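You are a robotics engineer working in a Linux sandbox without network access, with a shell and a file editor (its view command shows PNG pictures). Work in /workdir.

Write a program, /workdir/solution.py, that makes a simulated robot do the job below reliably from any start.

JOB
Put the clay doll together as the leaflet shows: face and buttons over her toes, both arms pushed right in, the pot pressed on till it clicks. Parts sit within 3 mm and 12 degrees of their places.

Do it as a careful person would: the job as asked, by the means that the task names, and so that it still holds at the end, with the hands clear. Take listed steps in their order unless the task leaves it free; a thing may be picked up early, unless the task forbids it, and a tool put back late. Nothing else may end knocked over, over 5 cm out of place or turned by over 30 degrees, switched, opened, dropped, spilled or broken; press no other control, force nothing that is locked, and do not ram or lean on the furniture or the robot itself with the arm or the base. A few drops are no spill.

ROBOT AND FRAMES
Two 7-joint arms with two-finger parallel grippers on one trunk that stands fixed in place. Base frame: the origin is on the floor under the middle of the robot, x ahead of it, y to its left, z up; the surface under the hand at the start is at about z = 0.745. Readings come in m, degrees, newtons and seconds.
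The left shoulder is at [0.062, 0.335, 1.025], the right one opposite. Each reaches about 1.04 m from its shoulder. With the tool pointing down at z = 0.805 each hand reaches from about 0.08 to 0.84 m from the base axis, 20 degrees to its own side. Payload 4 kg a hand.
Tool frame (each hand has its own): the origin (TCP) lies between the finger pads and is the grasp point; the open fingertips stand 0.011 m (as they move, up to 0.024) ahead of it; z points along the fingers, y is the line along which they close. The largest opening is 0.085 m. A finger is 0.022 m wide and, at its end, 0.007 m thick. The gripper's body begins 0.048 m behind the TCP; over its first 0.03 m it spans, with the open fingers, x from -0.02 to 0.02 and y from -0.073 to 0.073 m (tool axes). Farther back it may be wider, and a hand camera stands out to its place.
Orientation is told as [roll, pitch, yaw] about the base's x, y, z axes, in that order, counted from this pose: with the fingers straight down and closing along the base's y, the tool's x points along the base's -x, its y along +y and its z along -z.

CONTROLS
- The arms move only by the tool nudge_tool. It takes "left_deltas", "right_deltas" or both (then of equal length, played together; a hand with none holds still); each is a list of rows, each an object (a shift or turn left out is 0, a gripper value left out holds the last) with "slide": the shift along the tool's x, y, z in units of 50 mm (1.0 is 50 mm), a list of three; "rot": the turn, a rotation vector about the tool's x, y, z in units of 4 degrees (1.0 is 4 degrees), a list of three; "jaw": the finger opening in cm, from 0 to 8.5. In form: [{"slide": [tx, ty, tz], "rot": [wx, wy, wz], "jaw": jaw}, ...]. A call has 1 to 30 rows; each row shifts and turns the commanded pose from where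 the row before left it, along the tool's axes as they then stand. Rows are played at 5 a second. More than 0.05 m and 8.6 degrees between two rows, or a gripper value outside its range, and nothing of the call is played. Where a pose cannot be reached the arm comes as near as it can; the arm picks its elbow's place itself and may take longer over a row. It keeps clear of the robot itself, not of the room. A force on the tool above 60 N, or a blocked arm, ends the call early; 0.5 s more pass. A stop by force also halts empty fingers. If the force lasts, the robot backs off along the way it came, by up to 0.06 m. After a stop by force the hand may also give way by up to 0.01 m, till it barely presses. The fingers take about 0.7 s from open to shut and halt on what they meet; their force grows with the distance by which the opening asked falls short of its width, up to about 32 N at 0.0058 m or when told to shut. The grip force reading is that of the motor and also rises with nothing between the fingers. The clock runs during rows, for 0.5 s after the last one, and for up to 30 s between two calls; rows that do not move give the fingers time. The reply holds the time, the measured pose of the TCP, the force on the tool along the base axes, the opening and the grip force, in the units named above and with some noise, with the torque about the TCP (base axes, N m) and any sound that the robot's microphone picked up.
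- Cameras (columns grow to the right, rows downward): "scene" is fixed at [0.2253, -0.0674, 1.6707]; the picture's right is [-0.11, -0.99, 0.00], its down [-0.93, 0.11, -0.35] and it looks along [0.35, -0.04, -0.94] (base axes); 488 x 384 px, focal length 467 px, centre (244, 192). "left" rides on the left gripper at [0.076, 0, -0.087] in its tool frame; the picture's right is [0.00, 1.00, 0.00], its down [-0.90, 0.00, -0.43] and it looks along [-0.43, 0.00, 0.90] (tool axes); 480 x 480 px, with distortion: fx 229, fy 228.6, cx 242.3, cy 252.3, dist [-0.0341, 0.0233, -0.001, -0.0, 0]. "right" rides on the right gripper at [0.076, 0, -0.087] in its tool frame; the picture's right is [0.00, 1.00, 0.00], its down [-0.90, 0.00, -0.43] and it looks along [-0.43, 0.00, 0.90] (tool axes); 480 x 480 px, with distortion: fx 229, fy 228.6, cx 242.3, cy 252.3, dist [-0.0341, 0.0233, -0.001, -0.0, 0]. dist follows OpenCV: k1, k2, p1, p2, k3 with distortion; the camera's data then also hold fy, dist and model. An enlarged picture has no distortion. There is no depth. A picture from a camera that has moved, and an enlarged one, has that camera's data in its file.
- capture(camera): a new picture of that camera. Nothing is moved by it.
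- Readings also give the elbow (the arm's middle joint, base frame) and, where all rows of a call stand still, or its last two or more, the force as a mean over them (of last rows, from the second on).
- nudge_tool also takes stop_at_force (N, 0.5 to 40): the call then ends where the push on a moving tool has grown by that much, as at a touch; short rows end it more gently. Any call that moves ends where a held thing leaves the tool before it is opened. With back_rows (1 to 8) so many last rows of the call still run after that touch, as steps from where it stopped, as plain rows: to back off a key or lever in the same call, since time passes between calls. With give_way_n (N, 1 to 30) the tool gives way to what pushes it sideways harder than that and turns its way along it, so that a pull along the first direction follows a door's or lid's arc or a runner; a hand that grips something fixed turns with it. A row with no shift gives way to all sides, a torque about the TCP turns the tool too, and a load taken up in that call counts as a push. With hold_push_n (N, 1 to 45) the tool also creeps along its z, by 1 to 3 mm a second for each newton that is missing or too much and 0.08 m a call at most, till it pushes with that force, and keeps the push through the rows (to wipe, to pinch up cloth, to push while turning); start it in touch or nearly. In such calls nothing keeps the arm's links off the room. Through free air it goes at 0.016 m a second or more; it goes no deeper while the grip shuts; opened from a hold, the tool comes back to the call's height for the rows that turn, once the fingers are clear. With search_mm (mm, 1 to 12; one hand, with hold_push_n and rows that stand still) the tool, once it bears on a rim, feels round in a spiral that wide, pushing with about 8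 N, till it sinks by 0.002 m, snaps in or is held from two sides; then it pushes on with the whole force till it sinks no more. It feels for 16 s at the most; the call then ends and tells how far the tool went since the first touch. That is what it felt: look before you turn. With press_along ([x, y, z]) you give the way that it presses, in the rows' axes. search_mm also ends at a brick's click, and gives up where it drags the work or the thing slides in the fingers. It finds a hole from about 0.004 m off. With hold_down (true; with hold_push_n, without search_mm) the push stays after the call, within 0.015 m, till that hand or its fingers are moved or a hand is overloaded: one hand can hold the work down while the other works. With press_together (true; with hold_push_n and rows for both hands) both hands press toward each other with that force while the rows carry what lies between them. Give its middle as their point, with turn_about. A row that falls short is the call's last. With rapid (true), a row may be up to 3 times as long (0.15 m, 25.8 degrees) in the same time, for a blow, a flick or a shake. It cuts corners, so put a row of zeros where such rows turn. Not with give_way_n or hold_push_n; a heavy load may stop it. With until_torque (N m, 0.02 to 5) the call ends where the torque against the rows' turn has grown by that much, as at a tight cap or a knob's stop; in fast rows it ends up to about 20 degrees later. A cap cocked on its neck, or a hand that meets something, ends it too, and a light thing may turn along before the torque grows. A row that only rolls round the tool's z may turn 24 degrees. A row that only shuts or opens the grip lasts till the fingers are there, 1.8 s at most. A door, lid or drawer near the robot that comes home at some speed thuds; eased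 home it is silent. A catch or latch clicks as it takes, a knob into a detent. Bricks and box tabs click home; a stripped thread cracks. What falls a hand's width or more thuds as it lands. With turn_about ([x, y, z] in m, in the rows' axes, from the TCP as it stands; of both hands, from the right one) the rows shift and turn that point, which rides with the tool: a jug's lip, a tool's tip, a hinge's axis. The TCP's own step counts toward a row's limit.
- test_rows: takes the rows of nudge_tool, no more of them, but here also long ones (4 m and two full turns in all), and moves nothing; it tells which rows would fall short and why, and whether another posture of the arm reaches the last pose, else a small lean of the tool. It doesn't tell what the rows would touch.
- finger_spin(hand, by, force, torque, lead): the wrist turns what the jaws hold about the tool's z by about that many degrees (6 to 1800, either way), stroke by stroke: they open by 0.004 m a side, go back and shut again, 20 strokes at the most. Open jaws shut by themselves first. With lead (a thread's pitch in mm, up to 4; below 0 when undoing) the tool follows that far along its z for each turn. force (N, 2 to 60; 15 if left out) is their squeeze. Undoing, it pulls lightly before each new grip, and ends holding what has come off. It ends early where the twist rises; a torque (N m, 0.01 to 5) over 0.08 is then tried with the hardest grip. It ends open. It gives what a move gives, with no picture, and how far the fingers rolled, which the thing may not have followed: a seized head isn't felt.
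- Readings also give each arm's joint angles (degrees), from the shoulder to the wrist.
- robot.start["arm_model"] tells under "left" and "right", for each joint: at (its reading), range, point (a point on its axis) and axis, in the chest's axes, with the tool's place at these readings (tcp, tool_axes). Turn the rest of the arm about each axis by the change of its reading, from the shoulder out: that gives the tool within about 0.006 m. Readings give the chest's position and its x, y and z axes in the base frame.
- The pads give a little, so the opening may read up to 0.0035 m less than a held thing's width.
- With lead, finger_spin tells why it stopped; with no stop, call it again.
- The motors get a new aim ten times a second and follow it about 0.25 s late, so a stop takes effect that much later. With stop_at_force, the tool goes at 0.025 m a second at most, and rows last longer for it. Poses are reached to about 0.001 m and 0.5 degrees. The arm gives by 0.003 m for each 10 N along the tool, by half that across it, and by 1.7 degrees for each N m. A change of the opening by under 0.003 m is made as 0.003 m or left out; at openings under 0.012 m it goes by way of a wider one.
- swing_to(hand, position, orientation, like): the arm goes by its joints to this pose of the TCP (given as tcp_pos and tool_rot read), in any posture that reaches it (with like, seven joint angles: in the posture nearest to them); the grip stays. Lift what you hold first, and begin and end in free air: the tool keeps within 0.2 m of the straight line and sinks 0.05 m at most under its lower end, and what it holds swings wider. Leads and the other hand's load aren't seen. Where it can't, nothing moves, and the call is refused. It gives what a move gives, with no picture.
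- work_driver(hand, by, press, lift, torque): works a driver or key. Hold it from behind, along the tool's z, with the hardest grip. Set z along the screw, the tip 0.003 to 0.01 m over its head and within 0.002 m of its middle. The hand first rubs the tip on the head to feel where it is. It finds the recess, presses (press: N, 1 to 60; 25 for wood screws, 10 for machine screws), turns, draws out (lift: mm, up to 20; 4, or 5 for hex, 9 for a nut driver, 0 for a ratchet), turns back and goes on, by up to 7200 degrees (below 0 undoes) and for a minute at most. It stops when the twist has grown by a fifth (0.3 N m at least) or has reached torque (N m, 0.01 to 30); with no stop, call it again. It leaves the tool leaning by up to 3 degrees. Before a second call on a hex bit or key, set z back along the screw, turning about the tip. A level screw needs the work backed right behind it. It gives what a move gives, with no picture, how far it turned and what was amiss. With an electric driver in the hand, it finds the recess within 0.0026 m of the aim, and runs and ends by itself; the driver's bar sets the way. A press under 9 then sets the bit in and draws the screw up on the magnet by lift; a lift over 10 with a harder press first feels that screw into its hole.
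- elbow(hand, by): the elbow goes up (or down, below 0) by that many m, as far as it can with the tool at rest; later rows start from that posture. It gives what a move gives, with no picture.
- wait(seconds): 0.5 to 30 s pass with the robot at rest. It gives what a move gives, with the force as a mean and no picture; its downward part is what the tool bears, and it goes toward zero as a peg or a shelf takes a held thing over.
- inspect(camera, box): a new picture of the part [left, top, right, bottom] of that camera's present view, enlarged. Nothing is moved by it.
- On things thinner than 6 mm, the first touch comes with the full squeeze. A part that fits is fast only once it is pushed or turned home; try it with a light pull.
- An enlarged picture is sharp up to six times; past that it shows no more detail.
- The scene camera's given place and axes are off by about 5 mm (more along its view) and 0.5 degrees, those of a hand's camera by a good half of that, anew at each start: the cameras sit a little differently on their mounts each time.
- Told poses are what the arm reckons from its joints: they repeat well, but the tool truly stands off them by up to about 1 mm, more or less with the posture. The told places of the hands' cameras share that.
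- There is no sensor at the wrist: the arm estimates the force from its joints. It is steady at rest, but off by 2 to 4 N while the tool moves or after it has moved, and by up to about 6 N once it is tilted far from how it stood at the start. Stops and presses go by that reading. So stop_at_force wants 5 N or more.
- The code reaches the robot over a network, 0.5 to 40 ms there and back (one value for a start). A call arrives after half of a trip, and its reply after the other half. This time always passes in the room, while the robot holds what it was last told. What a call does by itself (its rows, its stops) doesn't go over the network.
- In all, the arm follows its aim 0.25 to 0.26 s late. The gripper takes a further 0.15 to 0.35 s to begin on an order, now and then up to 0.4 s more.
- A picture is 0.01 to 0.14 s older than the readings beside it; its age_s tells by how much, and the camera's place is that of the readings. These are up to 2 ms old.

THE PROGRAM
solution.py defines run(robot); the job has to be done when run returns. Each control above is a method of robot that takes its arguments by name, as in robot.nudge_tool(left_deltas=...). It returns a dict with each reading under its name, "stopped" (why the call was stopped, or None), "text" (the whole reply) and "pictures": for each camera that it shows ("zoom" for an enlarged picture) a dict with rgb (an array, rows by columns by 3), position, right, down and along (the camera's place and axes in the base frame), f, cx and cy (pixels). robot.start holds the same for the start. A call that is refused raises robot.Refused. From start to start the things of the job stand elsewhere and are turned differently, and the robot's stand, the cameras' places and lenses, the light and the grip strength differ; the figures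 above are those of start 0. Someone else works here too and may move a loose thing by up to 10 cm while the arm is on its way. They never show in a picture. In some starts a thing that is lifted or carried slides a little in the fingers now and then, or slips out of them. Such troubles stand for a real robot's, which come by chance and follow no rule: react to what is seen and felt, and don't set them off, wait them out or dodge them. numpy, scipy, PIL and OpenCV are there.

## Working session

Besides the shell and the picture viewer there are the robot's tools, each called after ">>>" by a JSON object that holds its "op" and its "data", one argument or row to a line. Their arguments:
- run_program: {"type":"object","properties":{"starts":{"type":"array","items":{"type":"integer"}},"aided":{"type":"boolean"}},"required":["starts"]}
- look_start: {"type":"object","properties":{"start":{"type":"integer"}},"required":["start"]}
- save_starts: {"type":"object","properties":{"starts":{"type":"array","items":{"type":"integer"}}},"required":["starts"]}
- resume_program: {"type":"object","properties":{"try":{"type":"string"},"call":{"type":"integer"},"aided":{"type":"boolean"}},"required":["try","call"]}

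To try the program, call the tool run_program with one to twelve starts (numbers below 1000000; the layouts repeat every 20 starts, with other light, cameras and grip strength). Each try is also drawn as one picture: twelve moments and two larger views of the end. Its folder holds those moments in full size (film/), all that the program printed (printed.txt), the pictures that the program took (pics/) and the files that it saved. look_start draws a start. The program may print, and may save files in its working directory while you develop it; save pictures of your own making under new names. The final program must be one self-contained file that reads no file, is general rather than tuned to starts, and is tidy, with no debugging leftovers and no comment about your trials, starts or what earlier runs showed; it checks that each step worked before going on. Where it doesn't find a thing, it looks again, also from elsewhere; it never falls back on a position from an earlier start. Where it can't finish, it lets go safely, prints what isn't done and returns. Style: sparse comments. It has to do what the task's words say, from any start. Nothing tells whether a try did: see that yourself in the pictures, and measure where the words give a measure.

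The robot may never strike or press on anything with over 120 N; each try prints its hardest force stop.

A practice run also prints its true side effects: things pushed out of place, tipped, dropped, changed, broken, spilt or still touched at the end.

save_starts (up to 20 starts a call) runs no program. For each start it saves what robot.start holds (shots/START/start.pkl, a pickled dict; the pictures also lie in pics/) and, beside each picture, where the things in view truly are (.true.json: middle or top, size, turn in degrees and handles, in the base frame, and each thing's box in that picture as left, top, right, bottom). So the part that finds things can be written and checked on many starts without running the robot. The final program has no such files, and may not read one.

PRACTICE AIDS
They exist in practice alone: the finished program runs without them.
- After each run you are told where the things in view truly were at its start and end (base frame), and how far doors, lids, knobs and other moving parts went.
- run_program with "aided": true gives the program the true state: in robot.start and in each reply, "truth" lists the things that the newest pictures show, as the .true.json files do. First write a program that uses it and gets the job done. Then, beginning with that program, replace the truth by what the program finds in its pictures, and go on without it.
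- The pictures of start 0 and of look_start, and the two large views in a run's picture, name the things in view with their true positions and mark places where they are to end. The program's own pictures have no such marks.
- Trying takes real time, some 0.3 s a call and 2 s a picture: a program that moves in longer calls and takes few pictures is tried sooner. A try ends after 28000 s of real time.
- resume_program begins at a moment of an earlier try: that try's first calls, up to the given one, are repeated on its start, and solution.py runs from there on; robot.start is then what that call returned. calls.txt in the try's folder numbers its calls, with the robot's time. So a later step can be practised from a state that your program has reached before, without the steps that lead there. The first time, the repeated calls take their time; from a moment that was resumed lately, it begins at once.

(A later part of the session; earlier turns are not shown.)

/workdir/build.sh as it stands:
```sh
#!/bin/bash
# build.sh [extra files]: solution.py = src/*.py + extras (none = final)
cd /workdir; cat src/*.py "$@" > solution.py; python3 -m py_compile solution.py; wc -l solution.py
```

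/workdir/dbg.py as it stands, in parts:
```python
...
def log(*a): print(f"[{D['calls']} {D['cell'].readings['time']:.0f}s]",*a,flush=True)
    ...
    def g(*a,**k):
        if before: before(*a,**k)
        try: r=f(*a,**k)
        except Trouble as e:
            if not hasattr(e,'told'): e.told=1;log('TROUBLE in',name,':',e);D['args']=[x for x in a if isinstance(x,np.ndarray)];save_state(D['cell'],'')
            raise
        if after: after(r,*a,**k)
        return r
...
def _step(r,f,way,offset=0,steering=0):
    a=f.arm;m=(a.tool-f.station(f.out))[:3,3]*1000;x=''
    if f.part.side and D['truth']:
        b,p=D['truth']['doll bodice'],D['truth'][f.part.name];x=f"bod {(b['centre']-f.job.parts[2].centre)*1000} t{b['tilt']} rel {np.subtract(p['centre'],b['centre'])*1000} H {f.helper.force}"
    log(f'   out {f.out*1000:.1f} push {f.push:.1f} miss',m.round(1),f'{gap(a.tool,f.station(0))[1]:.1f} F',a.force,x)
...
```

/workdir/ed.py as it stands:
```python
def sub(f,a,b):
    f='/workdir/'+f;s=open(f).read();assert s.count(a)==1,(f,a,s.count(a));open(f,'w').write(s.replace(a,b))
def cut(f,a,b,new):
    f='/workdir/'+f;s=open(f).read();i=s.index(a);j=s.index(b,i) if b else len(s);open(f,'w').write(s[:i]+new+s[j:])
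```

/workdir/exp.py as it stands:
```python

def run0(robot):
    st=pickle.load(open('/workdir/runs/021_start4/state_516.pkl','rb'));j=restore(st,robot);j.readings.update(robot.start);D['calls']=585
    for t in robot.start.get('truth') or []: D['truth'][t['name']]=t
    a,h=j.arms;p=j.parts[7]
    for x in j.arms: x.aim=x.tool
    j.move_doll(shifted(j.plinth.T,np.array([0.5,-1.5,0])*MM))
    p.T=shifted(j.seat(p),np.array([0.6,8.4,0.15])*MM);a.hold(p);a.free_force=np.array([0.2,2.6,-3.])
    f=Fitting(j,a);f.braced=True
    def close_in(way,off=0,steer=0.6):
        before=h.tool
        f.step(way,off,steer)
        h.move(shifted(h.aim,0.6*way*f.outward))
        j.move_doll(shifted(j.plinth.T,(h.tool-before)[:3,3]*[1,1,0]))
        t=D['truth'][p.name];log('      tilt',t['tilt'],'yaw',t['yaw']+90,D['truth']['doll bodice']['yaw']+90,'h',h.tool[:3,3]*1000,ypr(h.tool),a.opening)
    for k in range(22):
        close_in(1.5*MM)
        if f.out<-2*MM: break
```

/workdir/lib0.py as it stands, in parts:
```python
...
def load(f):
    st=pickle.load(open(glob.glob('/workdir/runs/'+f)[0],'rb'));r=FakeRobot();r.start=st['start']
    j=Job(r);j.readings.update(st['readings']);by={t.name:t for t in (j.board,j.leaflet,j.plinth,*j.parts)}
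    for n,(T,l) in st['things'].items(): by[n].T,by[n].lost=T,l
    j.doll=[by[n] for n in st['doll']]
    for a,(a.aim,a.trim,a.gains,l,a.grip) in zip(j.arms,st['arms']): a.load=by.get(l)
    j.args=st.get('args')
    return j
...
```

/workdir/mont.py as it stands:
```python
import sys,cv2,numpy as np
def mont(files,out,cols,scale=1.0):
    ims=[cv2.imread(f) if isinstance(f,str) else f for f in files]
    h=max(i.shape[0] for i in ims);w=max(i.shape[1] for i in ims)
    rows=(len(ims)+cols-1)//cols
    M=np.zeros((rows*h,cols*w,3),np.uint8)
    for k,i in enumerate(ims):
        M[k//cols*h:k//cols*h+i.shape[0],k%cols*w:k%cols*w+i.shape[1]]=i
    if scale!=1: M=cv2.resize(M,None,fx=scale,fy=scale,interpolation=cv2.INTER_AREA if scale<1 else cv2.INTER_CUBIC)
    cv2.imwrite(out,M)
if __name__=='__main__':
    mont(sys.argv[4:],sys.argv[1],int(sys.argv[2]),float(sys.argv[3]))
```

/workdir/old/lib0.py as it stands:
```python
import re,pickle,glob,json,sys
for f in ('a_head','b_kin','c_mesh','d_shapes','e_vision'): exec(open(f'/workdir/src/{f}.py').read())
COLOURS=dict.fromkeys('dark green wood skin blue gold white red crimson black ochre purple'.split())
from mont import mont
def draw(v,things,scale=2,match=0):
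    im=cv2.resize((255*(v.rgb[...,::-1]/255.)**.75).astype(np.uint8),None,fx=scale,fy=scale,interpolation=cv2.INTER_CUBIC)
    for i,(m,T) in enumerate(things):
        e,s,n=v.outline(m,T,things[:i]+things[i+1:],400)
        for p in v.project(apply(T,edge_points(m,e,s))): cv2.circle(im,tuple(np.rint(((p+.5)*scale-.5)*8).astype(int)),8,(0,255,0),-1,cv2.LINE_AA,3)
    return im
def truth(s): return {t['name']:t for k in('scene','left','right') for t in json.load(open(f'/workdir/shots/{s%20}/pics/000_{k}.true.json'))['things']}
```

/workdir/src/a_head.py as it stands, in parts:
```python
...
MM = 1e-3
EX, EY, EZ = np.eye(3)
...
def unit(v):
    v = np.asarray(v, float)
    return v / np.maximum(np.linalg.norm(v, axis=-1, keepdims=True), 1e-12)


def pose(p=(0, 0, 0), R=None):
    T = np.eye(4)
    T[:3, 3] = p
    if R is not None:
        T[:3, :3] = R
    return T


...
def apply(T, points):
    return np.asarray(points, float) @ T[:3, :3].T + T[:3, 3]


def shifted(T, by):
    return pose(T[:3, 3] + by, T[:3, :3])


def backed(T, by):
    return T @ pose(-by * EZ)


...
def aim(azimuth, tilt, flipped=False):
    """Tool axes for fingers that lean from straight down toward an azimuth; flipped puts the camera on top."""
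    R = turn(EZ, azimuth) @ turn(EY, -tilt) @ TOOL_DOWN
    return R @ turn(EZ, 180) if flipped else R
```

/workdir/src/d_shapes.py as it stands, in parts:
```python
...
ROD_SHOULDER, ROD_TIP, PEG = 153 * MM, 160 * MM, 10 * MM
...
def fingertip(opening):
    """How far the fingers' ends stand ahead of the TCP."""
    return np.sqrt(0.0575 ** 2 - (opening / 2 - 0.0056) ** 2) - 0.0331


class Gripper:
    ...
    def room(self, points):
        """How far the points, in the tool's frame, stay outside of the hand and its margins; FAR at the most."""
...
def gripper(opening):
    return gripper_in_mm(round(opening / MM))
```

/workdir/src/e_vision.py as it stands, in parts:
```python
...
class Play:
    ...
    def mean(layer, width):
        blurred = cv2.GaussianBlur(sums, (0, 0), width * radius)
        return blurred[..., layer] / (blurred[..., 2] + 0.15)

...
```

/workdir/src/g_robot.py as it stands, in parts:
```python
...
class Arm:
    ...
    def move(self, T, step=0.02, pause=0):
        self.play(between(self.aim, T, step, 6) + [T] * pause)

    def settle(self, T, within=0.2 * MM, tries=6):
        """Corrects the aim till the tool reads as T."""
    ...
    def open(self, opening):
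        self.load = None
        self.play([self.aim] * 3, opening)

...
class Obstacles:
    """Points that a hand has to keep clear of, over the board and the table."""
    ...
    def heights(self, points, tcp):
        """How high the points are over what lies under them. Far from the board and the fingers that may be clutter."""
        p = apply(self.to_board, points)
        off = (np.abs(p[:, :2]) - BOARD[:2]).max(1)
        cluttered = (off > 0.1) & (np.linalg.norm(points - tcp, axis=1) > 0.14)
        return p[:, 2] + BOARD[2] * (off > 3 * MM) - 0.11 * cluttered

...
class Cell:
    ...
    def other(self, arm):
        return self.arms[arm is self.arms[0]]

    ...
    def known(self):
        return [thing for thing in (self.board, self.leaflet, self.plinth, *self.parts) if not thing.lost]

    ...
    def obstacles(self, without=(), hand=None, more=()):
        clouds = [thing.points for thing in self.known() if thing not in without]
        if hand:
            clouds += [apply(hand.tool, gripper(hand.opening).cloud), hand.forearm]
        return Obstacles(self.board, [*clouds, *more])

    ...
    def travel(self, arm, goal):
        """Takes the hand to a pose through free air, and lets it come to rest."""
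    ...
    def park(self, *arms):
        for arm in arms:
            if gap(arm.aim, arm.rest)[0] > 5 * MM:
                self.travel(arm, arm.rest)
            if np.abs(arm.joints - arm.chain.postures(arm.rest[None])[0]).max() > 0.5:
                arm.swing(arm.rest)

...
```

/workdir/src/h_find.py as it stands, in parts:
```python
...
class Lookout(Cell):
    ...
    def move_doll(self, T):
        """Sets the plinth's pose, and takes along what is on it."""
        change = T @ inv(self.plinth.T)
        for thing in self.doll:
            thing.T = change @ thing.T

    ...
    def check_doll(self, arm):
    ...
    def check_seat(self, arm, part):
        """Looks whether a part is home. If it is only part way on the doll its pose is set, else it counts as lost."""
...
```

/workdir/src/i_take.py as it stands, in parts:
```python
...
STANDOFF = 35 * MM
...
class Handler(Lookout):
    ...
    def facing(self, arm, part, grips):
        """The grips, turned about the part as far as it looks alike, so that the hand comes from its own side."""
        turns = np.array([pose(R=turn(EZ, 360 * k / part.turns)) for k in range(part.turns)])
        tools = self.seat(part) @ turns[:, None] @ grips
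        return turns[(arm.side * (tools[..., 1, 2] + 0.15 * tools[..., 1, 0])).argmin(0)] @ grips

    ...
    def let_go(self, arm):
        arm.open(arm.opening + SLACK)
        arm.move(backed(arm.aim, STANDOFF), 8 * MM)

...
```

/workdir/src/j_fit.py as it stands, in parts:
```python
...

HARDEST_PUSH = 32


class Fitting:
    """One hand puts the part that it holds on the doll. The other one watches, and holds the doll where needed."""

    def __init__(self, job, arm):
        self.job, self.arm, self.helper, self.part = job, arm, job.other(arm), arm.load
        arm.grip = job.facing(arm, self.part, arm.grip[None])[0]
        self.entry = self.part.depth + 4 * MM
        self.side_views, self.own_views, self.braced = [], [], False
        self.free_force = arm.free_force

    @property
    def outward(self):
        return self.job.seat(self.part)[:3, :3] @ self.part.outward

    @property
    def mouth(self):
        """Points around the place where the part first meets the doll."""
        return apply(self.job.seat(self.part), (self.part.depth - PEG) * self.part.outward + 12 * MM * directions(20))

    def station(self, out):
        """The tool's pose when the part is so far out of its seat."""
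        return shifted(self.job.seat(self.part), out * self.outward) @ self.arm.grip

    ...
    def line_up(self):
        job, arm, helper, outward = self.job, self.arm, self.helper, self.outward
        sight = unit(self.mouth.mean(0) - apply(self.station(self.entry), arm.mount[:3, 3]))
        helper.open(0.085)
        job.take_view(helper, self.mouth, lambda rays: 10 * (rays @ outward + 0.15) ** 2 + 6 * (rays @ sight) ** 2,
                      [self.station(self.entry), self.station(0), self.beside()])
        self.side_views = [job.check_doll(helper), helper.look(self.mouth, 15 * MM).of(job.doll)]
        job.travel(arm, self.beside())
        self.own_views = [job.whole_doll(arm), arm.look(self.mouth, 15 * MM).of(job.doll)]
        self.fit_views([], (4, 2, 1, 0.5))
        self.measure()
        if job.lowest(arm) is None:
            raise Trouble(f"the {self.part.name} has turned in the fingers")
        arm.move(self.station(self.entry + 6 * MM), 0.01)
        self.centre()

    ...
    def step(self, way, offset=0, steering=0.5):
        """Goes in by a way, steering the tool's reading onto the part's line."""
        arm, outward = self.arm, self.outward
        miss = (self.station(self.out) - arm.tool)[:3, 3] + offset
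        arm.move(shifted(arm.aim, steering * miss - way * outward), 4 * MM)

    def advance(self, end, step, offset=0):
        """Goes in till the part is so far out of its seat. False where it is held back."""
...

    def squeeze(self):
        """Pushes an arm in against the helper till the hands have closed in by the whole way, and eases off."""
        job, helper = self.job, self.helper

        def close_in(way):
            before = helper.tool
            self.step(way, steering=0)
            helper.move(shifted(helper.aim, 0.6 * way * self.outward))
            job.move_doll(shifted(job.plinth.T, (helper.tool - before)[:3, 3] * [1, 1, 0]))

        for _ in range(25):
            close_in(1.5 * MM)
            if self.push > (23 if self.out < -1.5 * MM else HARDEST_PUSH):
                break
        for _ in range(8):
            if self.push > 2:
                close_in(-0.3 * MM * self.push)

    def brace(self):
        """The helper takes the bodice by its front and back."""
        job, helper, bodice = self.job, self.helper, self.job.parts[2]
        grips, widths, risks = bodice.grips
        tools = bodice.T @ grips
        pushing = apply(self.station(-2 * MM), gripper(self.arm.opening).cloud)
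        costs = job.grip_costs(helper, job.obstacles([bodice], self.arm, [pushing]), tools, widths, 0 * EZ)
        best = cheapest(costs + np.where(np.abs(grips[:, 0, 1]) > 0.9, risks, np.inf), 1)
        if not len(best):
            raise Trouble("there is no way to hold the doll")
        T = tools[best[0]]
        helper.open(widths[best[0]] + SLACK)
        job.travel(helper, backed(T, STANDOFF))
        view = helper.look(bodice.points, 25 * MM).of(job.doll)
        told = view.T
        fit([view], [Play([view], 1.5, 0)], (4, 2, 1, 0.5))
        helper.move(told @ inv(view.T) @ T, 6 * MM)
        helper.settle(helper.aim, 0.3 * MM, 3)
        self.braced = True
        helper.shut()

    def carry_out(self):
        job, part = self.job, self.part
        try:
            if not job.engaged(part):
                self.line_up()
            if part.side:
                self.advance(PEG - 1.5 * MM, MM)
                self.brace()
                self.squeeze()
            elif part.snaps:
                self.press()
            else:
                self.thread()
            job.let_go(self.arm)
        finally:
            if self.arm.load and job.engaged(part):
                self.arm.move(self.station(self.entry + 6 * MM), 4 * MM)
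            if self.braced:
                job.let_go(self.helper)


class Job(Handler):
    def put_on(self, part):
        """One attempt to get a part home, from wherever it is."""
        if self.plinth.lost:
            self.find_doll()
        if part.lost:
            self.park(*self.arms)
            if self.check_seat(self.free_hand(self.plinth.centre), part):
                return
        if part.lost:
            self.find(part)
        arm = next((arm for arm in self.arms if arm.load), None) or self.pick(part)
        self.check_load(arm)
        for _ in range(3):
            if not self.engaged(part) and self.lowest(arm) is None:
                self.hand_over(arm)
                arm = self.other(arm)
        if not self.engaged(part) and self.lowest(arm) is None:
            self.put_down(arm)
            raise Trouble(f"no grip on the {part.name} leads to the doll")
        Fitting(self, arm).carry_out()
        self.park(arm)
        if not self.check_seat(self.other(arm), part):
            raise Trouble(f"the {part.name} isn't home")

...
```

```bash
cd /workdir; cat > sq <<'E'
#!/bin/bash
/workdir/lg $1 ${2:-0} ${3:-9999} "travel|present" | sed -E 's/^\[[0-9]+ [0-9]+s\] //; s/bod.* t([0-9])/t\1/' | awk '/^ ?tilt/{print prev,$0;prev="";next}{if(prev)print prev;prev=$0}END{print prev}'
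E
chmod +x sq; ./sq 022
```

```text
out 8.2 push 3.2 miss [0.4 0. 0.3] 0.3 F [0.5 5.8 -1.1] t0 rel [1. 33. 33.] H [-1.6 1.5 0.] tilt 2 yaw -1.0 0.0 h [528.8 -48.6 851.7] [177.9 71.7 -91.9] 0.0136
out 8.2 push 5.2 miss [0.7 0. 0.3] 0.2 F [-0.4 7.8 -0.7] t0 rel [1. 33. 33.] H [-2.1 -0.2 -0.5] tilt 2 yaw -1.0 0.0 h [529.1 -48.6 851.7] [177.8 71.6 -92.1] 0.0136
out 8.0 push 6.2 miss [0.5 0. 0.2] 0.4 F [0.7 8.8 -0.6] t0 rel [0. 33. 33.] H [-1.7 -1.9 0.2] tilt 2 yaw -1.0 0.0 h [529.2 -48.7 851.7] [177.9 71.6 -92.1] 0.0136
out 7.0 push 8.3 miss [0.4 0. 0.3] 0.4 F [0.4 10.9 0.1] t0 rel [0. 33. 33.] H [-2.2 -4.1 0.1] tilt 2 yaw -1.0 0.0 h [529.4 -48.7 851.7] [177.9 71.5 -92.1] 0.0136
out 6.7 push 9.4 miss [0.4 0. 0.3] 0.4 F [0.4 12. 0.1] t0 rel [0. 33. 33.] H [-3.3 -6.1 0.8] tilt 2 yaw -1.0 0.0 h [529.4 -48.9 851.3] [178.2 71.7 -92.] 0.0136
out 6.6 push 11.6 miss [0.5 0. 0.4] 0.6 F [0.2 14.2 0.4] t0 rel [0. 32. 33.] H [-2.2 -7.5 0.9] tilt 2 yaw 0.0 0.0 h [529.6 -49. 851.3] [178.1 71.7 -92.2] 0.0136
out 5.6 push 13.2 miss [0.4 0. -0.1] 0.7 F [1.1 15.8 1.5] t0 rel [0. 32. 33.] H [-3.3 -9.2 0.7] tilt 3 yaw 0.0 0.0 h [529.7 -49. 851.3] [178. 71.7 -92.3] 0.0136
out 5.5 push 14.2 miss [0.5 0. -0.1] 0.8 F [1.3 16.8 0.9] t0 rel [1. 32. 33.] H [-4.2 -11.2 1.] tilt 3 yaw 0.0 0.0 h [529.8 -48.9 851.3] [178. 71.7 -92.3] 0.0136
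out 5.0 push 16.4 miss [0.2 0. -0.4] 0.8 F [1.4 19. 1.] t0 rel [0. 32. 32.] H [-3.7 -12.6 1.2] tilt 5 yaw 0.0 0.0 h [529.9 -49. 851.3] [178. 71.7 -92.3] 0.0136
out 4.1 push 16.6 miss [0.3 -0. -1.2] 1.0 F [1.7 19.2 -0.3] t0 rel [0. 34. 31.] H [-4.6 -14.5 2.1] tilt 10 yaw 0.0 0.0 h [530.3 -48.8 851.3] [178. 71.7 -92.3] 0.0136
out 3.5 push 18.2 miss [-0. -0. -1.2] 1.4 F [1.2 20.8 -1.3] t0 rel [0. 34. 31.] H [-4.4 -14.8 1.9] tilt 10 yaw 0.0 0.0 h [530.6 -48.7 851.4] [177.8 71.7 -92.5] 0.0136
out 2.9 push 19.7 miss [0.1 -0. -0.9] 1.5 F [0.7 22.3 -2.2] t0 rel [1. 34. 31.] H [-4.2 -16.6 2.2] tilt 10 yaw 0.0 0.0 h [530.6 -48.6 851.6] [177.7 71.7 -92.7] 0.0136
out 2.2 push 20.4 miss [0.2 0. -0.8] 1.5 F [1.6 23. -2.4] t0 rel [1. 33. 31.] H [-4.8 -18. 2.4] tilt 10 yaw 0.0 0.0 h [530.8 -48.4 851.6] [177.8 71.6 -92.7] 0.0136
out 0.9 push 21.0 miss [0.1 -0. -0.8] 1.6 F [2.2 23.6 -3.8] t1 rel [0. 33. 31.] H [-5.4 -19.4 2.7] tilt 9 yaw 0.0 0.0 h [531.2 -47.9 851.7] [177.8 71.6 -92.6] 0.0136
out -0.4 push 21.5 miss [-0.2 -0. -0.7] 1.6 F [2. 24.1 -3.9] t1 rel [0. 34. 32.] H [-4.6 -19.7 2.6] tilt 8 yaw 0.0 -1.0 h [530.9 -47.4 851.5] [178.1 71.5 -92.4] 0.0136
out -2.8 push 21.3 miss [0.1 0. -0.2] 1.6 F [2.7 23.9 -3.8] t1 rel [0. 33. 32.] H [-5. -21. 3.4] tilt 8 yaw 0.0 -1.0 h [531. -47.2 851.5] [178.1 71.5 -92.4] 0.0136
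```

```bash
cd /workdir && python3 - <<'E'
s=open('exp.py').read()
s=s[:s.index('    for k in range(22)')]
open('exp0.py','w').write(s)
open('exp.py','w').write(s+'''    for k in range(16):
        close_in(1.5*MM,np.array([-0.3,0,0.7])*MM)
        if f.out<-1*MM: break
''')
E
./build.sh dbg.py exp.py
```

```text
1953 solution.py
```

>>> {"op": "resume_program", "data": {
  "try": "021_start4",
  "call": 585,
  "aided": true
}}

```text
start 4: the program ran to its end; ended at 888 s after 30 calls; force stops 0; side effects: dl bodice is still touched; dl arm up is still touched; picture: runs/023_start4/film.png
truly, at the start (base frame, m): doll skirt middle [0.578, 0.09, 0.788], turned -90.0 degrees; doll belt middle [0.473, 0.17, 0.767], turned -90.0 degrees; doll bodice middle [0.578, 0.17, 0.779], turned -90.0 degrees; doll necklace middle [0.473, 0.09, 0.766], turned -90.0 degrees; doll head middle [0.635, -0.11, 0.772], turned 95.0 degrees; head pad middle [0.473, -0.24, 0.766], turned -90.0 degrees; raised arm middle [0.578, -0.214, 0.83], turned -90.0 degrees; lowered arm middle [0.57, -0.253, 0.789], turned -90.0 degrees; doll pot middle [0.514, -0.132, 0.767], turned -101.0 degrees; doll plinth middle [0.528, -0.035, 0.835], turned -90.0 degrees; orange t-shirt middle [0.671, 0.404, 0.777], its own corners (two of the hem, then the upper outer ends) [[0.592, 0.4, 0.746], [0.664, 0.408, 0.746], [0.72, 0.306, 0.746], [0.616, 0.481, 0.746]], the middle of its top edge [0.755, 0.382, 0.75], 20% lying open; doll board middle [0.528, -0.035, 0.778], turned -90.0 degrees; doll leaflet middle [0.801, 0.031, 0.878], turned -95.0 degrees
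truly, at the end (base frame, m): doll skirt middle [0.531, -0.035, 0.794], turned -91.0 degrees; doll belt middle [0.53, -0.036, 0.823], turned -91.0 degrees; doll bodice middle [0.531, -0.036, 0.843], turned -91.0 degrees; doll necklace middle [0.531, -0.036, 0.862], turned -91.0 degrees; doll head middle [0.535, -0.036, 0.883], turned -91.0 degrees; head pad middle [0.531, -0.036, 0.903], turned -91.0 degrees; raised arm middle [0.531, -0.007, 0.876], turned -90.0 degrees; doll pot middle [0.53, -0.036, 0.92], turned -107.0 degrees; doll plinth middle [0.53, -0.036, 0.835], turned -91.0 degrees; doll board middle [0.528, -0.035, 0.778], turned -90.0 degrees; doll leaflet middle [0.801, 0.031, 0.878], turned -95.0 degrees; orange t-shirt middle [0.671, 0.404, 0.777], its own corners (two of the hem, then the upper outer ends) [[0.592, 0.4, 0.746], [0.664, 0.408, 0.746], [0.72, 0.306, 0.746], [0.616, 0.481, 0.746]], the middle of its top edge [0.755, 0.382, 0.75], 20% lying open
 106s
```

```bash
cd /workdir; ./sq 023 | sed -E 's/ h \[.*//'
```

```text
out 8.2 push 2.6 miss [0.3 0. 0.4] 0.3 F [1.2 5.2 -2.7] t0 rel [1. 33. 33.] H [-1.8 1.4 -0.1] tilt 2 yaw -1.0 0.0
out 8.2 push 4.3 miss [0.5 0. 0.4] 0.3 F [1.3 6.9 -2.6] t0 rel [1. 33. 33.] H [-2.3 -0.2 -0.2] tilt 2 yaw -1.0 0.0
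out 7.5 push 6.3 miss [0.4 0. 0.3] 0.4 F [1.4 8.9 -2.3] t0 rel [0. 32. 33.] H [-2.7 -2.1 0.] tilt 2 yaw 0.0 0.0
out 7.3 push 7.2 miss [0.2 0. 0.4] 0.6 F [1.6 9.8 -3.6] t0 rel [0. 32. 33.] H [-2.6 -3.9 0.6] tilt 1 yaw 0.0 0.0
out 6.4 push 9.5 miss [0.1 0. 0.8] 0.7 F [1.7 12.1 -3.4] t0 rel [0. 32. 33.] H [-3.1 -5.6 0.8] tilt 1 yaw 0.0 0.0
out 5.9 push 10.8 miss [-0.1 0. 0.9] 0.8 F [1.6 13.4 -3.5] t0 rel [0. 32. 33.] H [-4. -7.4 1.3] tilt 1 yaw 0.0 0.0
out 5.6 push 12.3 miss [-0. 0. 0.9] 0.7 F [0.9 14.9 -1.9] t0 rel [0. 30. 33.] H [-3.5 -9. 1.] tilt 1 yaw 0.0 0.0
out 5.2 push 14.2 miss [-0.3 -0. 0.6] 0.9 F [2. 16.8 -1.6] t0 rel [0. 30. 33.] H [-4.5 -11.3 1.3] tilt 1 yaw 0.0 0.0
out 4.5 push 16.3 miss [-0. 0. 0.8] 0.8 F [0.8 18.9 -0.5] t0 rel [0. 30. 33.] H [-4.3 -12. 1.7] tilt 1 yaw 0.0 0.0
out 4.2 push 17.9 miss [-0.1 0. 0.8] 1.2 F [1.1 20.5 -0.4] t0 rel [0. 30. 33.] H [-5. -14.7 2.2] tilt 1 yaw 0.0 0.0
out 3.5 push 18.6 miss [0.6 0. 0.6] 1.2 F [0.4 21.2 -0.2] t0 rel [0. 29. 33.] H [-4.6 -14.7 2.4] tilt 2 yaw -1.0 0.0
out 3.4 push 18.8 miss [0.4 0. 0.5] 1.3 F [1. 21.4 -1.6] t0 rel [0. 29. 33.] H [-4.5 -16.4 2.5] tilt 2 yaw -1.0 0.0
out 1.5 push 18.9 miss [0. 0. 0.5] 1.4 F [2. 21.5 -2.3] t0 rel [0. 28. 33.] H [-5. -18.1 3.1] tilt 3 yaw 0.0 0.0
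out -0.4 push 19.7 miss [-0.5 -0. 0.1] 1.5 F [1.4 22.3 -2.1] t0 rel [1. 29. 33.] H [-5.9 -19.1 3.] tilt 5 yaw 0.0 0.0
out -1.4 push 20.7 miss [-0.2 -0. 0.5] 1.5 F [1.7 23.3 -2.8] t1 rel [0. 29. 33.] H [-6.2 -19.9 3.2] tilt 4 yaw 0.0 -1.0
```

```bash
cd /workdir
cat ed.py; python3 - <<'E'
from ed import *
f='src/j_fit.py'
sub(f,'HARDEST_PUSH = 32\n','HARDEST_PUSH = 42\nFORK = 9.5 * MM\n')
cut(f,'    """One hand puts the part that it holds','    @property\n    def outward','''    """One hand puts a part on the doll. The other one watches, and holds the doll where needed."""

    def __init__(self, job, arm, part):
        self.job, self.arm, self.helper, self.part = job, arm, job.other(arm), part
        self.entry = part.depth + 4 * MM
        self.side_views, self.own_views, self.braced = [], [], False
        self.free_force = arm.free_force

''')
sub(f,'''        sight = unit(self.mouth.mean(0)''','''        arm.grip = job.facing(arm, self.part, arm.grip[None])[0]
        sight = unit(self.mouth.mean(0)''')
cut(f,'    def squeeze(self):','    def brace(self):','''    def close_in(self, way, offset=0):
        """Both hands go toward each other; the doll goes with the helper."""
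        job, helper = self.job, self.helper
        before = helper.tool
        helper.move(shifted(helper.aim, 0.6 * way * self.outward))
        self.step(way, offset)
        job.move_doll(shifted(job.plinth.T, (helper.tool - before)[:3, 3] * [1, 1, 0]))

    def ease_off(self, offset=0):
        for _ in range(6):
            if self.push > 3:
                self.close_in(-0.35 * MM * self.push, offset)

    def start_peg(self):
        """Wedges an arm's peg in its socket, as hard as the grip bears. The arm tends to sag, so it is held high."""
        offset = 0.7 * MM * EZ
        for _ in range(12):
            self.close_in(1.8 * MM, offset)
            if self.push > 15 or self.out < 3 * MM:
                break
        self.ease_off(offset)

    def push_home(self):
        """Pushes an arm's shoulder with the fingers' ends, the limb between them, till it goes no farther."""
        job, arm, part = self.job, self.arm, self.part
        arm.grip = backed(pose(11 * MM * part.outward, aim(-90 * part.side, 80, True)), fingertip(FORK))
        job.travel(arm, self.station(PEG + STANDOFF))
        job.check_doll(arm)
        arm.open(FORK)
        arm.move(self.station(self.entry), 6 * MM)
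        arm.settle(self.station(self.entry), 0.3 * MM, 3)
        self.free_force, trail = arm.force, []
        self.advance(0, 1.5 * MM)
        for _ in range(30):
            self.close_in(2 * MM)
            trail.append(self.out)
            stalled = len(trail) > 3 and trail[-4] - self.out < 0.5 * MM
            if self.push > HARDEST_PUSH or self.out < (MM if stalled else -4 * MM):
                break
        self.ease_off()
        arm.move(shifted(arm.aim, STANDOFF * self.outward), 8 * MM)

''')
sub(f,'''                self.brace()
                self.squeeze()''','''                self.brace()
                self.start_peg()''')
sub(f,'''            job.let_go(self.arm)
        finally:''','''            job.let_go(self.arm)
            if part.side:
                self.push_home()
        finally:''')
sub(f,'Fitting(self, arm).carry_out()','Fitting(self, arm, part).carry_out()')
sub('dbg.py','''H {f.helper.force}"''','''H {f.helper.force} tilt {p['tilt']} yaw {p['yaw']-b['yaw']:.0f} w {a.opening*1000:.1f} by {(b['centre']-f.job.parts[2].centre)[1]*1000:.0f}"''')
s=open('exp0.py').read()
s=s[:s.index('    f=Fitting')]
open('exp0.py','w').write(s)
open('exp.py','w').write(s+'''    f=Fitting(j,a,p);f.braced=True
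    f.start_peg();j.let_go(a);log('LETGO');f.push_home();j.let_go(h);j.park(a);j.check_seat(h,p)
''')
E
./build.sh dbg.py exp.py
```

```text
def sub(f,a,b):
    f='/workdir/'+f;s=open(f).read();assert s.count(a)==1,(f,a,s.count(a));open(f,'w').write(s.replace(a,b))
def cut(f,a,b,new):
    f='/workdir/'+f;s=open(f).read();i=s.index(a);j=s.index(b,i) if b else len(s);open(f,'w').write(s[:i]+new+s[j:])
1972 solution.py
```

>>> {"op": "resume_program", "data": {
  "try": "021_start4",
  "call": 585,
  "aided": true
}}

```text
start 4: the program crashed; ended at 884 s after 22 calls; force stops 0; side effects: dl bodice is still touched; picture: runs/024_start4/film.png
truly, at the start (base frame, m): doll skirt middle [0.578, 0.09, 0.788], turned -90.0 degrees; doll belt middle [0.473, 0.17, 0.767], turned -90.0 degrees; doll bodice middle [0.578, 0.17, 0.779], turned -90.0 degrees; doll necklace middle [0.473, 0.09, 0.766], turned -90.0 degrees; doll head middle [0.635, -0.11, 0.772], turned 95.0 degrees; head pad middle [0.473, -0.24, 0.766], turned -90.0 degrees; raised arm middle [0.578, -0.214, 0.83], turned -90.0 degrees; lowered arm middle [0.57, -0.253, 0.789], turned -90.0 degrees; doll pot middle [0.514, -0.132, 0.767], turned -101.0 degrees; doll plinth middle [0.528, -0.035, 0.835], turned -90.0 degrees; orange t-shirt middle [0.671, 0.404, 0.777], its own corners (two of the hem, then the upper outer ends) [[0.592, 0.4, 0.746], [0.664, 0.408, 0.746], [0.72, 0.306, 0.746], [0.616, 0.481, 0.746]], the middle of its top edge [0.755, 0.382, 0.75], 20% lying open; doll board middle [0.528, -0.035, 0.778], turned -90.0 degrees; doll leaflet middle [0.801, 0.031, 0.878], turned -95.0 degrees
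truly, at the end (base frame, m): doll skirt middle [0.529, -0.035, 0.794], turned -90.0 degrees; doll belt middle [0.529, -0.036, 0.823], turned -90.0 degrees; doll bodice middle [0.529, -0.035, 0.843], turned -90.0 degrees; doll necklace middle [0.529, -0.035, 0.863], turned -90.0 degrees; doll head middle [0.534, -0.035, 0.883], turned -90.0 degrees; head pad middle [0.529, -0.035, 0.904], turned -90.0 degrees; raised arm middle [0.529, -0.005, 0.876], turned -90.0 degrees; doll pot middle [0.529, -0.035, 0.92], turned -107.0 degrees; doll plinth middle [0.529, -0.036, 0.835], turned -90.0 degrees; doll board middle [0.528, -0.035, 0.778], turned -90.0 degrees; doll leaflet middle [0.801, 0.031, 0.878], turned -95.0 degrees; orange t-shirt middle [0.671, 0.404, 0.777], its own corners (two of the hem, then the upper outer ends) [[0.592, 0.4, 0.746], [0.664, 0.408, 0.746], [0.72, 0.306, 0.746], [0.616, 0.481, 0.746]], the middle of its top edge [0.755, 0.382, 0.75], 20% lying open
Traceback (most recent call last): | <run_path>.Trouble: there is no room for the left hand 80s
Traceback (most recent call last):
  File "solution.py", line 1958, in run
    try: run0(robot)
         ~~~~^^^^^^^
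  File "solution.py", line 1972, in run0
    f.start_peg();j.let_go(a);log('LETGO');f.push_home();j.let_go(h);j.park(a);j.check_seat(h,p)
                                           ~~~~~~~~~~~^^
  File "solution.py", line 1735, in push_home
    job.travel(arm, self.station(PEG + STANDOFF))
    ~~~~~~~~~~^^^^^^^^^^^^^^^^^^^^^^^^^^^^^^^^^^^
  File "solution.py", line 1882, in g
    try: r=f(*a,**k)
           ~^^^^^^^^
  File "solution.py", line 1084, in travel
    raise Trouble(f"there is no room for the {arm.name} hand")
<run_path>.Trouble: there is no room for the left hand
```

```bash
cd /workdir; ls runs | tail -1; ./lg $(ls runs | tail -1) 0 9999 | sed -E 's/bod.* t([0-9]) rel/t\1 rel/'
```

```text
024_start4
[587 868s] out 8.3 push 3.2 miss [0.7 0. 0.5] 0.2 F [0.8 5.8 -3.] t0 rel [0. 33. 33.] H [-2.1 0.1 -0.7] tilt 2 yaw -1 w 13.6 by 1
[589 869s] out 7.2 push 5.8 miss [0.6 0. 0.6] 0.4 F [0.6 8.4 -2.1] t0 rel [0. 32. 33.] H [-1.3 -1.5 -0.4] tilt 1 yaw -1 w 13.6 by 1
[591 871s] out 7.1 push 8.2 miss [0.6 0. 0.6] 0.6 F [1. 10.8 -2.3] t0 rel [0. 32. 33.] H [-2.2 -3.6 0.2] tilt 1 yaw 0 w 13.6 by 1
[593 872s] out 7.0 push 11.3 miss [0.5 0. 0.7] 0.8 F [1. 13.9 -1.5] t0 rel [0. 32. 33.] H [-3.1 -5.7 0.4] tilt 1 yaw 0 w 13.6 by 1
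[595 874s] out 5.9 push 11.6 miss [0.2 0. 0.6] 0.8 F [1.3 14.2 -1.5] t0 rel [0. 31. 33.] H [-2.9 -7.3 0.5] tilt 1 yaw 0 w 13.6 by 1
[597 875s] out 5.6 push 13.2 miss [0.3 0. 0.7] 0.8 F [1.2 15.8 -1.3] t0 rel [0. 31. 33.] H [-3.4 -9.1 0.2] tilt 1 yaw 0 w 13.6 by 0
[599 877s] out 5.3 push 15.3 miss [0.4 0. 0.8] 1.0 F [1.5 17.9 -0.5] t0 rel [-1. 31. 33.] H [-4.1 -10.8 0.6] tilt 1 yaw 0 w 13.6 by 0
[601 878s] out 5.2 push 7.3 miss [-0.1 0. 0.8] 0.7 F [2.3 9.9 -1.4] t0 rel [0. 31. 33.] H [-2.4 -5.7 0.] tilt 2 yaw 0 w 13.6 by 0
[603 880s] out 5.5 push 3.8 miss [-0.5 -0. 0.8] 0.6 F [2. 6.4 -3.] t0 rel [0. 30. 33.] H [-2.7 -3.4 -0.1] tilt 2 yaw 0 w 13.6 by 1
[605 881s] out 5.2 push 1.6 miss [-0.4 -0. 0.9] 0.5 F [2.1 4.2 -3.1] t0 rel [-1. 31. 33.] H [-1.9 -1.9 -0.1] tilt 2 yaw 0 w 13.6 by 1
[607 884s] LETGO
[607 884s] TROUBLE in travel : there is no room for the left hand
Traceback (most recent call last):
 File "solution.py", line 1958, in run
 try: run0(robot)
 ~~~~^^^^^^^
 File "solution.py", line 1972, in run0
 f.start_peg();j.let_go(a);log('LETGO');f.push_home();j.let_go(h);j.park(a);j.check_seat(h,p)
 ~~~~~~~~~~~^^
 File "solution.py", line 1735, in push_home
 job.travel(arm, self.station(PEG + STANDOFF))
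 ~~~~~~~~~~^^^^^^^^^^^^^^^^^^^^^^^^^^^^^^^^^^^
 File "solution.py", line 1882, in g
 try: r=f(*a,**k)
 ~^^^^^^^^
 File "solution.py", line 1084, in travel
 raise Trouble(f"there is no room for the {arm.name} hand")
<run_path>.Trouble: there is no room for the left hand
```

```bash
cd /workdir && sed -i 's/aim(-90 \* part.side, 80, True)/aim(-90 * part.side, 77, True)/' src/j_fit.py && ./build.sh dbg.py exp.py
```

```text
1972 solution.py
```

>>> {"op": "resume_program", "data": {
  "try": "021_start4",
  "call": 585,
  "aided": true
}}

```text
start 4: the program crashed; ended at 883 s after 20 calls; force stops 0; side effects: dl bodice is still touched; picture: runs/025_start4/film.png
truly, at the start (base frame, m): doll skirt middle [0.578, 0.09, 0.788], turned -90.0 degrees; doll belt middle [0.473, 0.17, 0.767], turned -90.0 degrees; doll bodice middle [0.578, 0.17, 0.779], turned -90.0 degrees; doll necklace middle [0.473, 0.09, 0.766], turned -90.0 degrees; doll head middle [0.635, -0.11, 0.772], turned 95.0 degrees; head pad middle [0.473, -0.24, 0.766], turned -90.0 degrees; raised arm middle [0.578, -0.214, 0.83], turned -90.0 degrees; lowered arm middle [0.57, -0.253, 0.789], turned -90.0 degrees; doll pot middle [0.514, -0.132, 0.767], turned -101.0 degrees; doll plinth middle [0.528, -0.035, 0.835], turned -90.0 degrees; orange t-shirt middle [0.671, 0.404, 0.777], its own corners (two of the hem, then the upper outer ends) [[0.592, 0.4, 0.746], [0.664, 0.408, 0.746], [0.72, 0.306, 0.746], [0.616, 0.481, 0.746]], the middle of its top edge [0.755, 0.382, 0.75], 20% lying open; doll board middle [0.528, -0.035, 0.778], turned -90.0 degrees; doll leaflet middle [0.801, 0.031, 0.878], turned -95.0 degrees
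truly, at the end (base frame, m): doll skirt middle [0.53, -0.035, 0.795], turned -90.0 degrees; doll belt middle [0.529, -0.035, 0.824], turned -90.0 degrees; doll bodice middle [0.529, -0.034, 0.844], turned -90.0 degrees; doll necklace middle [0.529, -0.034, 0.863], turned -90.0 degrees; doll head middle [0.534, -0.034, 0.883], turned -90.0 degrees; head pad middle [0.529, -0.034, 0.904], turned -90.0 degrees; raised arm middle [0.529, -0.004, 0.877], turned -90.0 degrees; doll pot middle [0.529, -0.033, 0.921], turned -106.0 degrees; doll plinth middle [0.529, -0.034, 0.835], turned -90.0 degrees; doll board middle [0.528, -0.035, 0.778], turned -90.0 degrees; doll leaflet middle [0.801, 0.031, 0.878], turned -95.0 degrees; orange t-shirt middle [0.671, 0.404, 0.777], its own corners (two of the hem, then the upper outer ends) [[0.592, 0.4, 0.746], [0.664, 0.408, 0.746], [0.72, 0.306, 0.746], [0.616, 0.481, 0.746]], the middle of its top edge [0.755, 0.382, 0.75], 20% lying open
Traceback (most recent call last): | <run_path>.Trouble: there is no room for the left hand 75s
Traceback (most recent call last):
  File "solution.py", line 1958, in run
    try: run0(robot)
         ~~~~^^^^^^^
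  File "solution.py", line 1972, in run0
    f.start_peg();j.let_go(a);log('LETGO');f.push_home();j.let_go(h);j.park(a);j.check_seat(h,p)
                                           ~~~~~~~~~~~^^
  File "solution.py", line 1735, in push_home
    job.travel(arm, self.station(PEG + STANDOFF))
    ~~~~~~~~~~^^^^^^^^^^^^^^^^^^^^^^^^^^^^^^^^^^^
  File "solution.py", line 1882, in g
    try: r=f(*a,**k)
           ~^^^^^^^^
  File "solution.py", line 1084, in travel
    raise Trouble(f"there is no room for the {arm.name} hand")
<run_path>.Trouble: there is no room for the left hand
```

```bash
cd /workdir; ls runs | tail -1; ./lg $(ls runs | tail -1) 604 9999 | sed -E 's/bod.* t([0-9]) rel/t\1 rel/'
```

```text
025_start4
[605 883s] LETGO
[605 883s] TROUBLE in travel : there is no room for the left hand
Traceback (most recent call last):
 File "solution.py", line 1958, in run
 try: run0(robot)
 ~~~~^^^^^^^
 File "solution.py", line 1972, in run0
 f.start_peg();j.let_go(a);log('LETGO');f.push_home();j.let_go(h);j.park(a);j.check_seat(h,p)
 ~~~~~~~~~~~^^
 File "solution.py", line 1735, in push_home
 job.travel(arm, self.station(PEG + STANDOFF))
 ~~~~~~~~~~^^^^^^^^^^^^^^^^^^^^^^^^^^^^^^^^^^^
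 File "solution.py", line 1882, in g
 try: r=f(*a,**k)
 ~^^^^^^^^
 File "solution.py", line 1084, in travel
 raise Trouble(f"there is no room for the {arm.name} hand")
<run_path>.Trouble: there is no room for the left hand
```

```bash
cd /workdir && cat lib0.py | head -40; cat > t.py <<'E'
from lib0 import *
j=load('025*/state_605.pkl');a,h=j.arms;T=j.args[0];print(T)
for t in j.known(): print(t.name,Obstacles(j.board,[t.points]).room(T,a.opening))
o=j.obstacles([],h);g=gripper(a.opening);c=g.mesh.vertices;H=o.heights(apply(T,c),T[:3,3])+0.05*np.minimum(c[:,2],0);k=H.argmin();print(H[k],c[k],apply(T,c[k]))
import json,glob
for s in range(20):
    for f in glob.glob(f'shots/{s}/pics/*scene.true.json'):
        d=json.load(open(f));d=d if isinstance(d,list) else d.get('things',d)
        b=[t for t in d if 'board' in t['name']][0]
        print(s,[(t['name'],np.round(np.subtract(t.get('centre',[0,0,0]),b['centre']),3).tolist(),t.get('size')) for t in d if 'doll' not in t['name'] and 'arm' not in t['name'] and 'pad' not in t['name']])
E
./py t.py
```

```text
import re,pickle,glob,json,sys,time
for f in sorted(glob.glob('/workdir/src/*.py')): exec(compile(open(f).read(),f,'exec'))
from mont import mont
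np.set_printoptions(precision=2,suppress=True,linewidth=200)
def draw(v,scale=1):
    im=cv2.resize((255*(v.rgb[...,::-1]/255.)**.75).astype(np.uint8),None,fx=scale,fy=scale,interpolation=cv2.INTER_CUBIC)
    for g in v.groups:
      for t in g:
        P=v.outline(t)[0];ok=v.support(t)
        for p,o in zip(v.project(P),ok): cv2.circle(im,tuple(np.rint(((p+.5)*scale-.5)*8).astype(int)),7,(0,255,0) if o else (255,255,0),-1,cv2.LINE_AA,3)
    return im
def truth(s): return {t['name']:t for k in('scene','left','right') for t in json.load(open(f'/workdir/shots/{s%20}/pics/000_{k}.true.json'))['things']}
class FakeRobot:
    class Refused(Exception): pass
def load(f):
    st=pickle.load(open(glob.glob('/workdir/runs/'+f)[0],'rb'));r=FakeRobot();r.start=st['start']
    j=Job(r);j.readings.update(st['readings']);by={t.name:t for t in (j.board,j.leaflet,j.plinth,*j.parts)}
    for n,(T,l) in st['things'].items(): by[n].T,by[n].lost=T,l
    j.doll=[by[n] for n in st['doll']]
    for a,(a.aim,a.trim,a.gains,l,a.grip) in zip(j.arms,st['arms']): a.load=by.get(l)
    j.args=st.get('args')
    return j
def azt(T): z=T[:3,2];return f'az {np.degrees(np.arctan2(z[1],z[0])):.0f} tilt {np.degrees(np.arccos(-z[2])):.0f} cam {T[2,0]:.1f}'
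[[ 0.01 -1.    0.01  0.53]
 [-0.22 -0.02 -0.98  0.06]
 [ 0.98  0.01 -0.22  0.85]
 [ 0.    0.    0.    1.  ]]
board -0.005387071702489936
leaflet -0.005387071702489936
plinth -0.005387071702489936
skirt -0.005387071702489936
belt -0.005387071702489936
bodice -0.005387071702489936
necklace -0.005387071702489936
head -0.005387071702489936
pad -0.005387071702489936
pot -0.005387071702489936
raised arm -0.005387071702489936
lowered arm -0.005387071702489936
-0.005087071702489936 [-0.07 -0.   -0.36] [0.52 0.43 0.87]
0 []
1 [('orange t-shirt', [0.143, 0.44, -0.001], None)]
2 []
3 [('orange t-shirt', [0.143, 0.44, -0.001], None)]
4 [('orange t-shirt', [0.143, 0.439, -0.001], None)]
5 [('orange t-shirt', [0.143, 0.44, -0.001], None)]
6 []
7 [('orange t-shirt', [0.143, 0.44, -0.001], None)]
8 [('orange t-shirt', [0.143, 0.439, -0.001], None)]
9 [('orange t-shirt', [0.143, 0.44, -0.001], None)]
10 []
11 [('orange t-shirt', [0.143, 0.44, -0.001], None)]
12 [('orange t-shirt', [0.143, 0.44, -0.001], None)]
13 [('orange t-shirt', [0.143, 0.44, -0.001], None)]
14 []
15 []
16 [('orange t-shirt', [0.143, 0.44, -0.001], None)]
17 [('orange t-shirt', [0.143, 0.439, -0.001], None)]
18 [('orange t-shirt', [0.143, 0.439, -0.001], None)]
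19 [('orange t-shirt', [0.143, 0.44, -0.001], None)]
```

```bash
cd /workdir && sed -i 's/- 0.11 \* cluttered/- 0.09 * cluttered/' src/g_robot.py && cat > t.py <<'E'
from lib0 import *
j=load('025*/state_605.pkl');a,h=j.arms;T=j.args[0]
a.play=lambda p,jaw=None:print('leg',len(p),p[-1][:3,3],max(x[2,3] for x in p))
t=time.time();j.travel(a,T);print(time.time()-t)
E
./py t.py && ./build.sh dbg.py exp.py
```

```text
leg 3 [0.53 0.03 0.93] 0.9333140401065693
leg 9 [0.53 0.06 0.93] 0.9333140401065693
leg 6 [0.53 0.06 0.85] 0.9133140401065692
0.07087421417236328
1972 solution.py
```

>>> {"op": "resume_program", "data": {
  "try": "021_start4",
  "call": 585,
  "aided": true
}}

```text
start 4: the program crashed; ended at 932 s after 77 calls; force stops 0; side effects: dl bodice is still touched; picture: runs/026_start4/film.png
truly, at the start (base frame, m): doll skirt middle [0.578, 0.09, 0.788], turned -90.0 degrees; doll belt middle [0.473, 0.17, 0.767], turned -90.0 degrees; doll bodice middle [0.578, 0.17, 0.779], turned -90.0 degrees; doll necklace middle [0.473, 0.09, 0.766], turned -90.0 degrees; doll head middle [0.635, -0.11, 0.772], turned 95.0 degrees; head pad middle [0.473, -0.24, 0.766], turned -90.0 degrees; raised arm middle [0.578, -0.214, 0.83], turned -90.0 degrees; lowered arm middle [0.57, -0.253, 0.789], turned -90.0 degrees; doll pot middle [0.514, -0.132, 0.767], turned -101.0 degrees; doll plinth middle [0.528, -0.035, 0.835], turned -90.0 degrees; orange t-shirt middle [0.671, 0.404, 0.777], its own corners (two of the hem, then the upper outer ends) [[0.592, 0.4, 0.746], [0.664, 0.408, 0.746], [0.72, 0.306, 0.746], [0.616, 0.481, 0.746]], the middle of its top edge [0.755, 0.382, 0.75], 20% lying open; doll board middle [0.528, -0.035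, 0.778], turned -90.0 degrees; doll leaflet middle [0.801, 0.031, 0.878], turned -95.0 degrees
truly, at the end (base frame, m): doll skirt middle [0.53, -0.043, 0.796], turned -87.0 degrees; doll belt middle [0.529, -0.042, 0.825], turned -88.0 degrees; doll bodice middle [0.529, -0.041, 0.846], turned -86.0 degrees; doll necklace middle [0.529, -0.039, 0.865], turned -86.0 degrees; doll head middle [0.534, -0.039, 0.886], turned -89.0 degrees; head pad middle [0.529, -0.037, 0.906], turned -91.0 degrees; raised arm middle [0.527, -0.011, 0.876], turned -86.0 degrees; doll pot middle [0.529, -0.036, 0.922], turned -104.0 degrees; doll plinth middle [0.529, -0.041, 0.837], turned -87.0 degrees; doll board middle [0.528, -0.035, 0.778], turned -90.0 degrees; doll leaflet middle [0.801, 0.031, 0.878], turned -95.0 degrees; orange t-shirt middle [0.671, 0.404, 0.777], its own corners (two of the hem, then the upper outer ends) [[0.592, 0.4, 0.746], [0.664, 0.408, 0.746], [0.72, 0.306, 0.746], [0.616, 0.481, 0.746]], the middle of its top edge [0.755, 0.382, 0.75], 20% lying open
Traceback (most recent call last): | <run_path>.Trouble: stopped in row 5 (left hand): the held thing left  296s
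Traceback (most recent call last):
  File "solution.py", line 1958, in run
    try: run0(robot)
         ~~~~^^^^^^^
  File "solution.py", line 1972, in run0
    f.start_peg();j.let_go(a);log('LETGO');f.push_home();j.let_go(h);j.park(a);j.check_seat(h,p)
                                           ~~~~~~~~~~~^^
  File "solution.py", line 1749, in push_home
    arm.move(shifted(arm.aim, STANDOFF * self.outward), 8 * MM)
    ~~~~~~~~^^^^^^^^^^^^^^^^^^^^^^^^^^^^^^^^^^^^^^^^^^^^^^^^^^^
  File "solution.py", line 929, in move
    self.play(between(self.aim, T, step, 6) + [T] * pause)
    ~~~~~~~~~^^^^^^^^^^^^^^^^^^^^^^^^^^^^^^^^^^^^^^^^^^^^^
  File "solution.py", line 1882, in g
    try: r=f(*a,**k)
           ~^^^^^^^^
  File "solution.py", line 917, in play
    self.check(reply, batch[-1])
    ~~~~~~~~~~^^^^^^^^^^^^^^^^^^
  File "solution.py", line 926, in check
    raise Trouble(fault)
<run_path>.Trouble: stopped in row 5 (left hand): the held thing left the tool; the commanded pose is now the measured one
```

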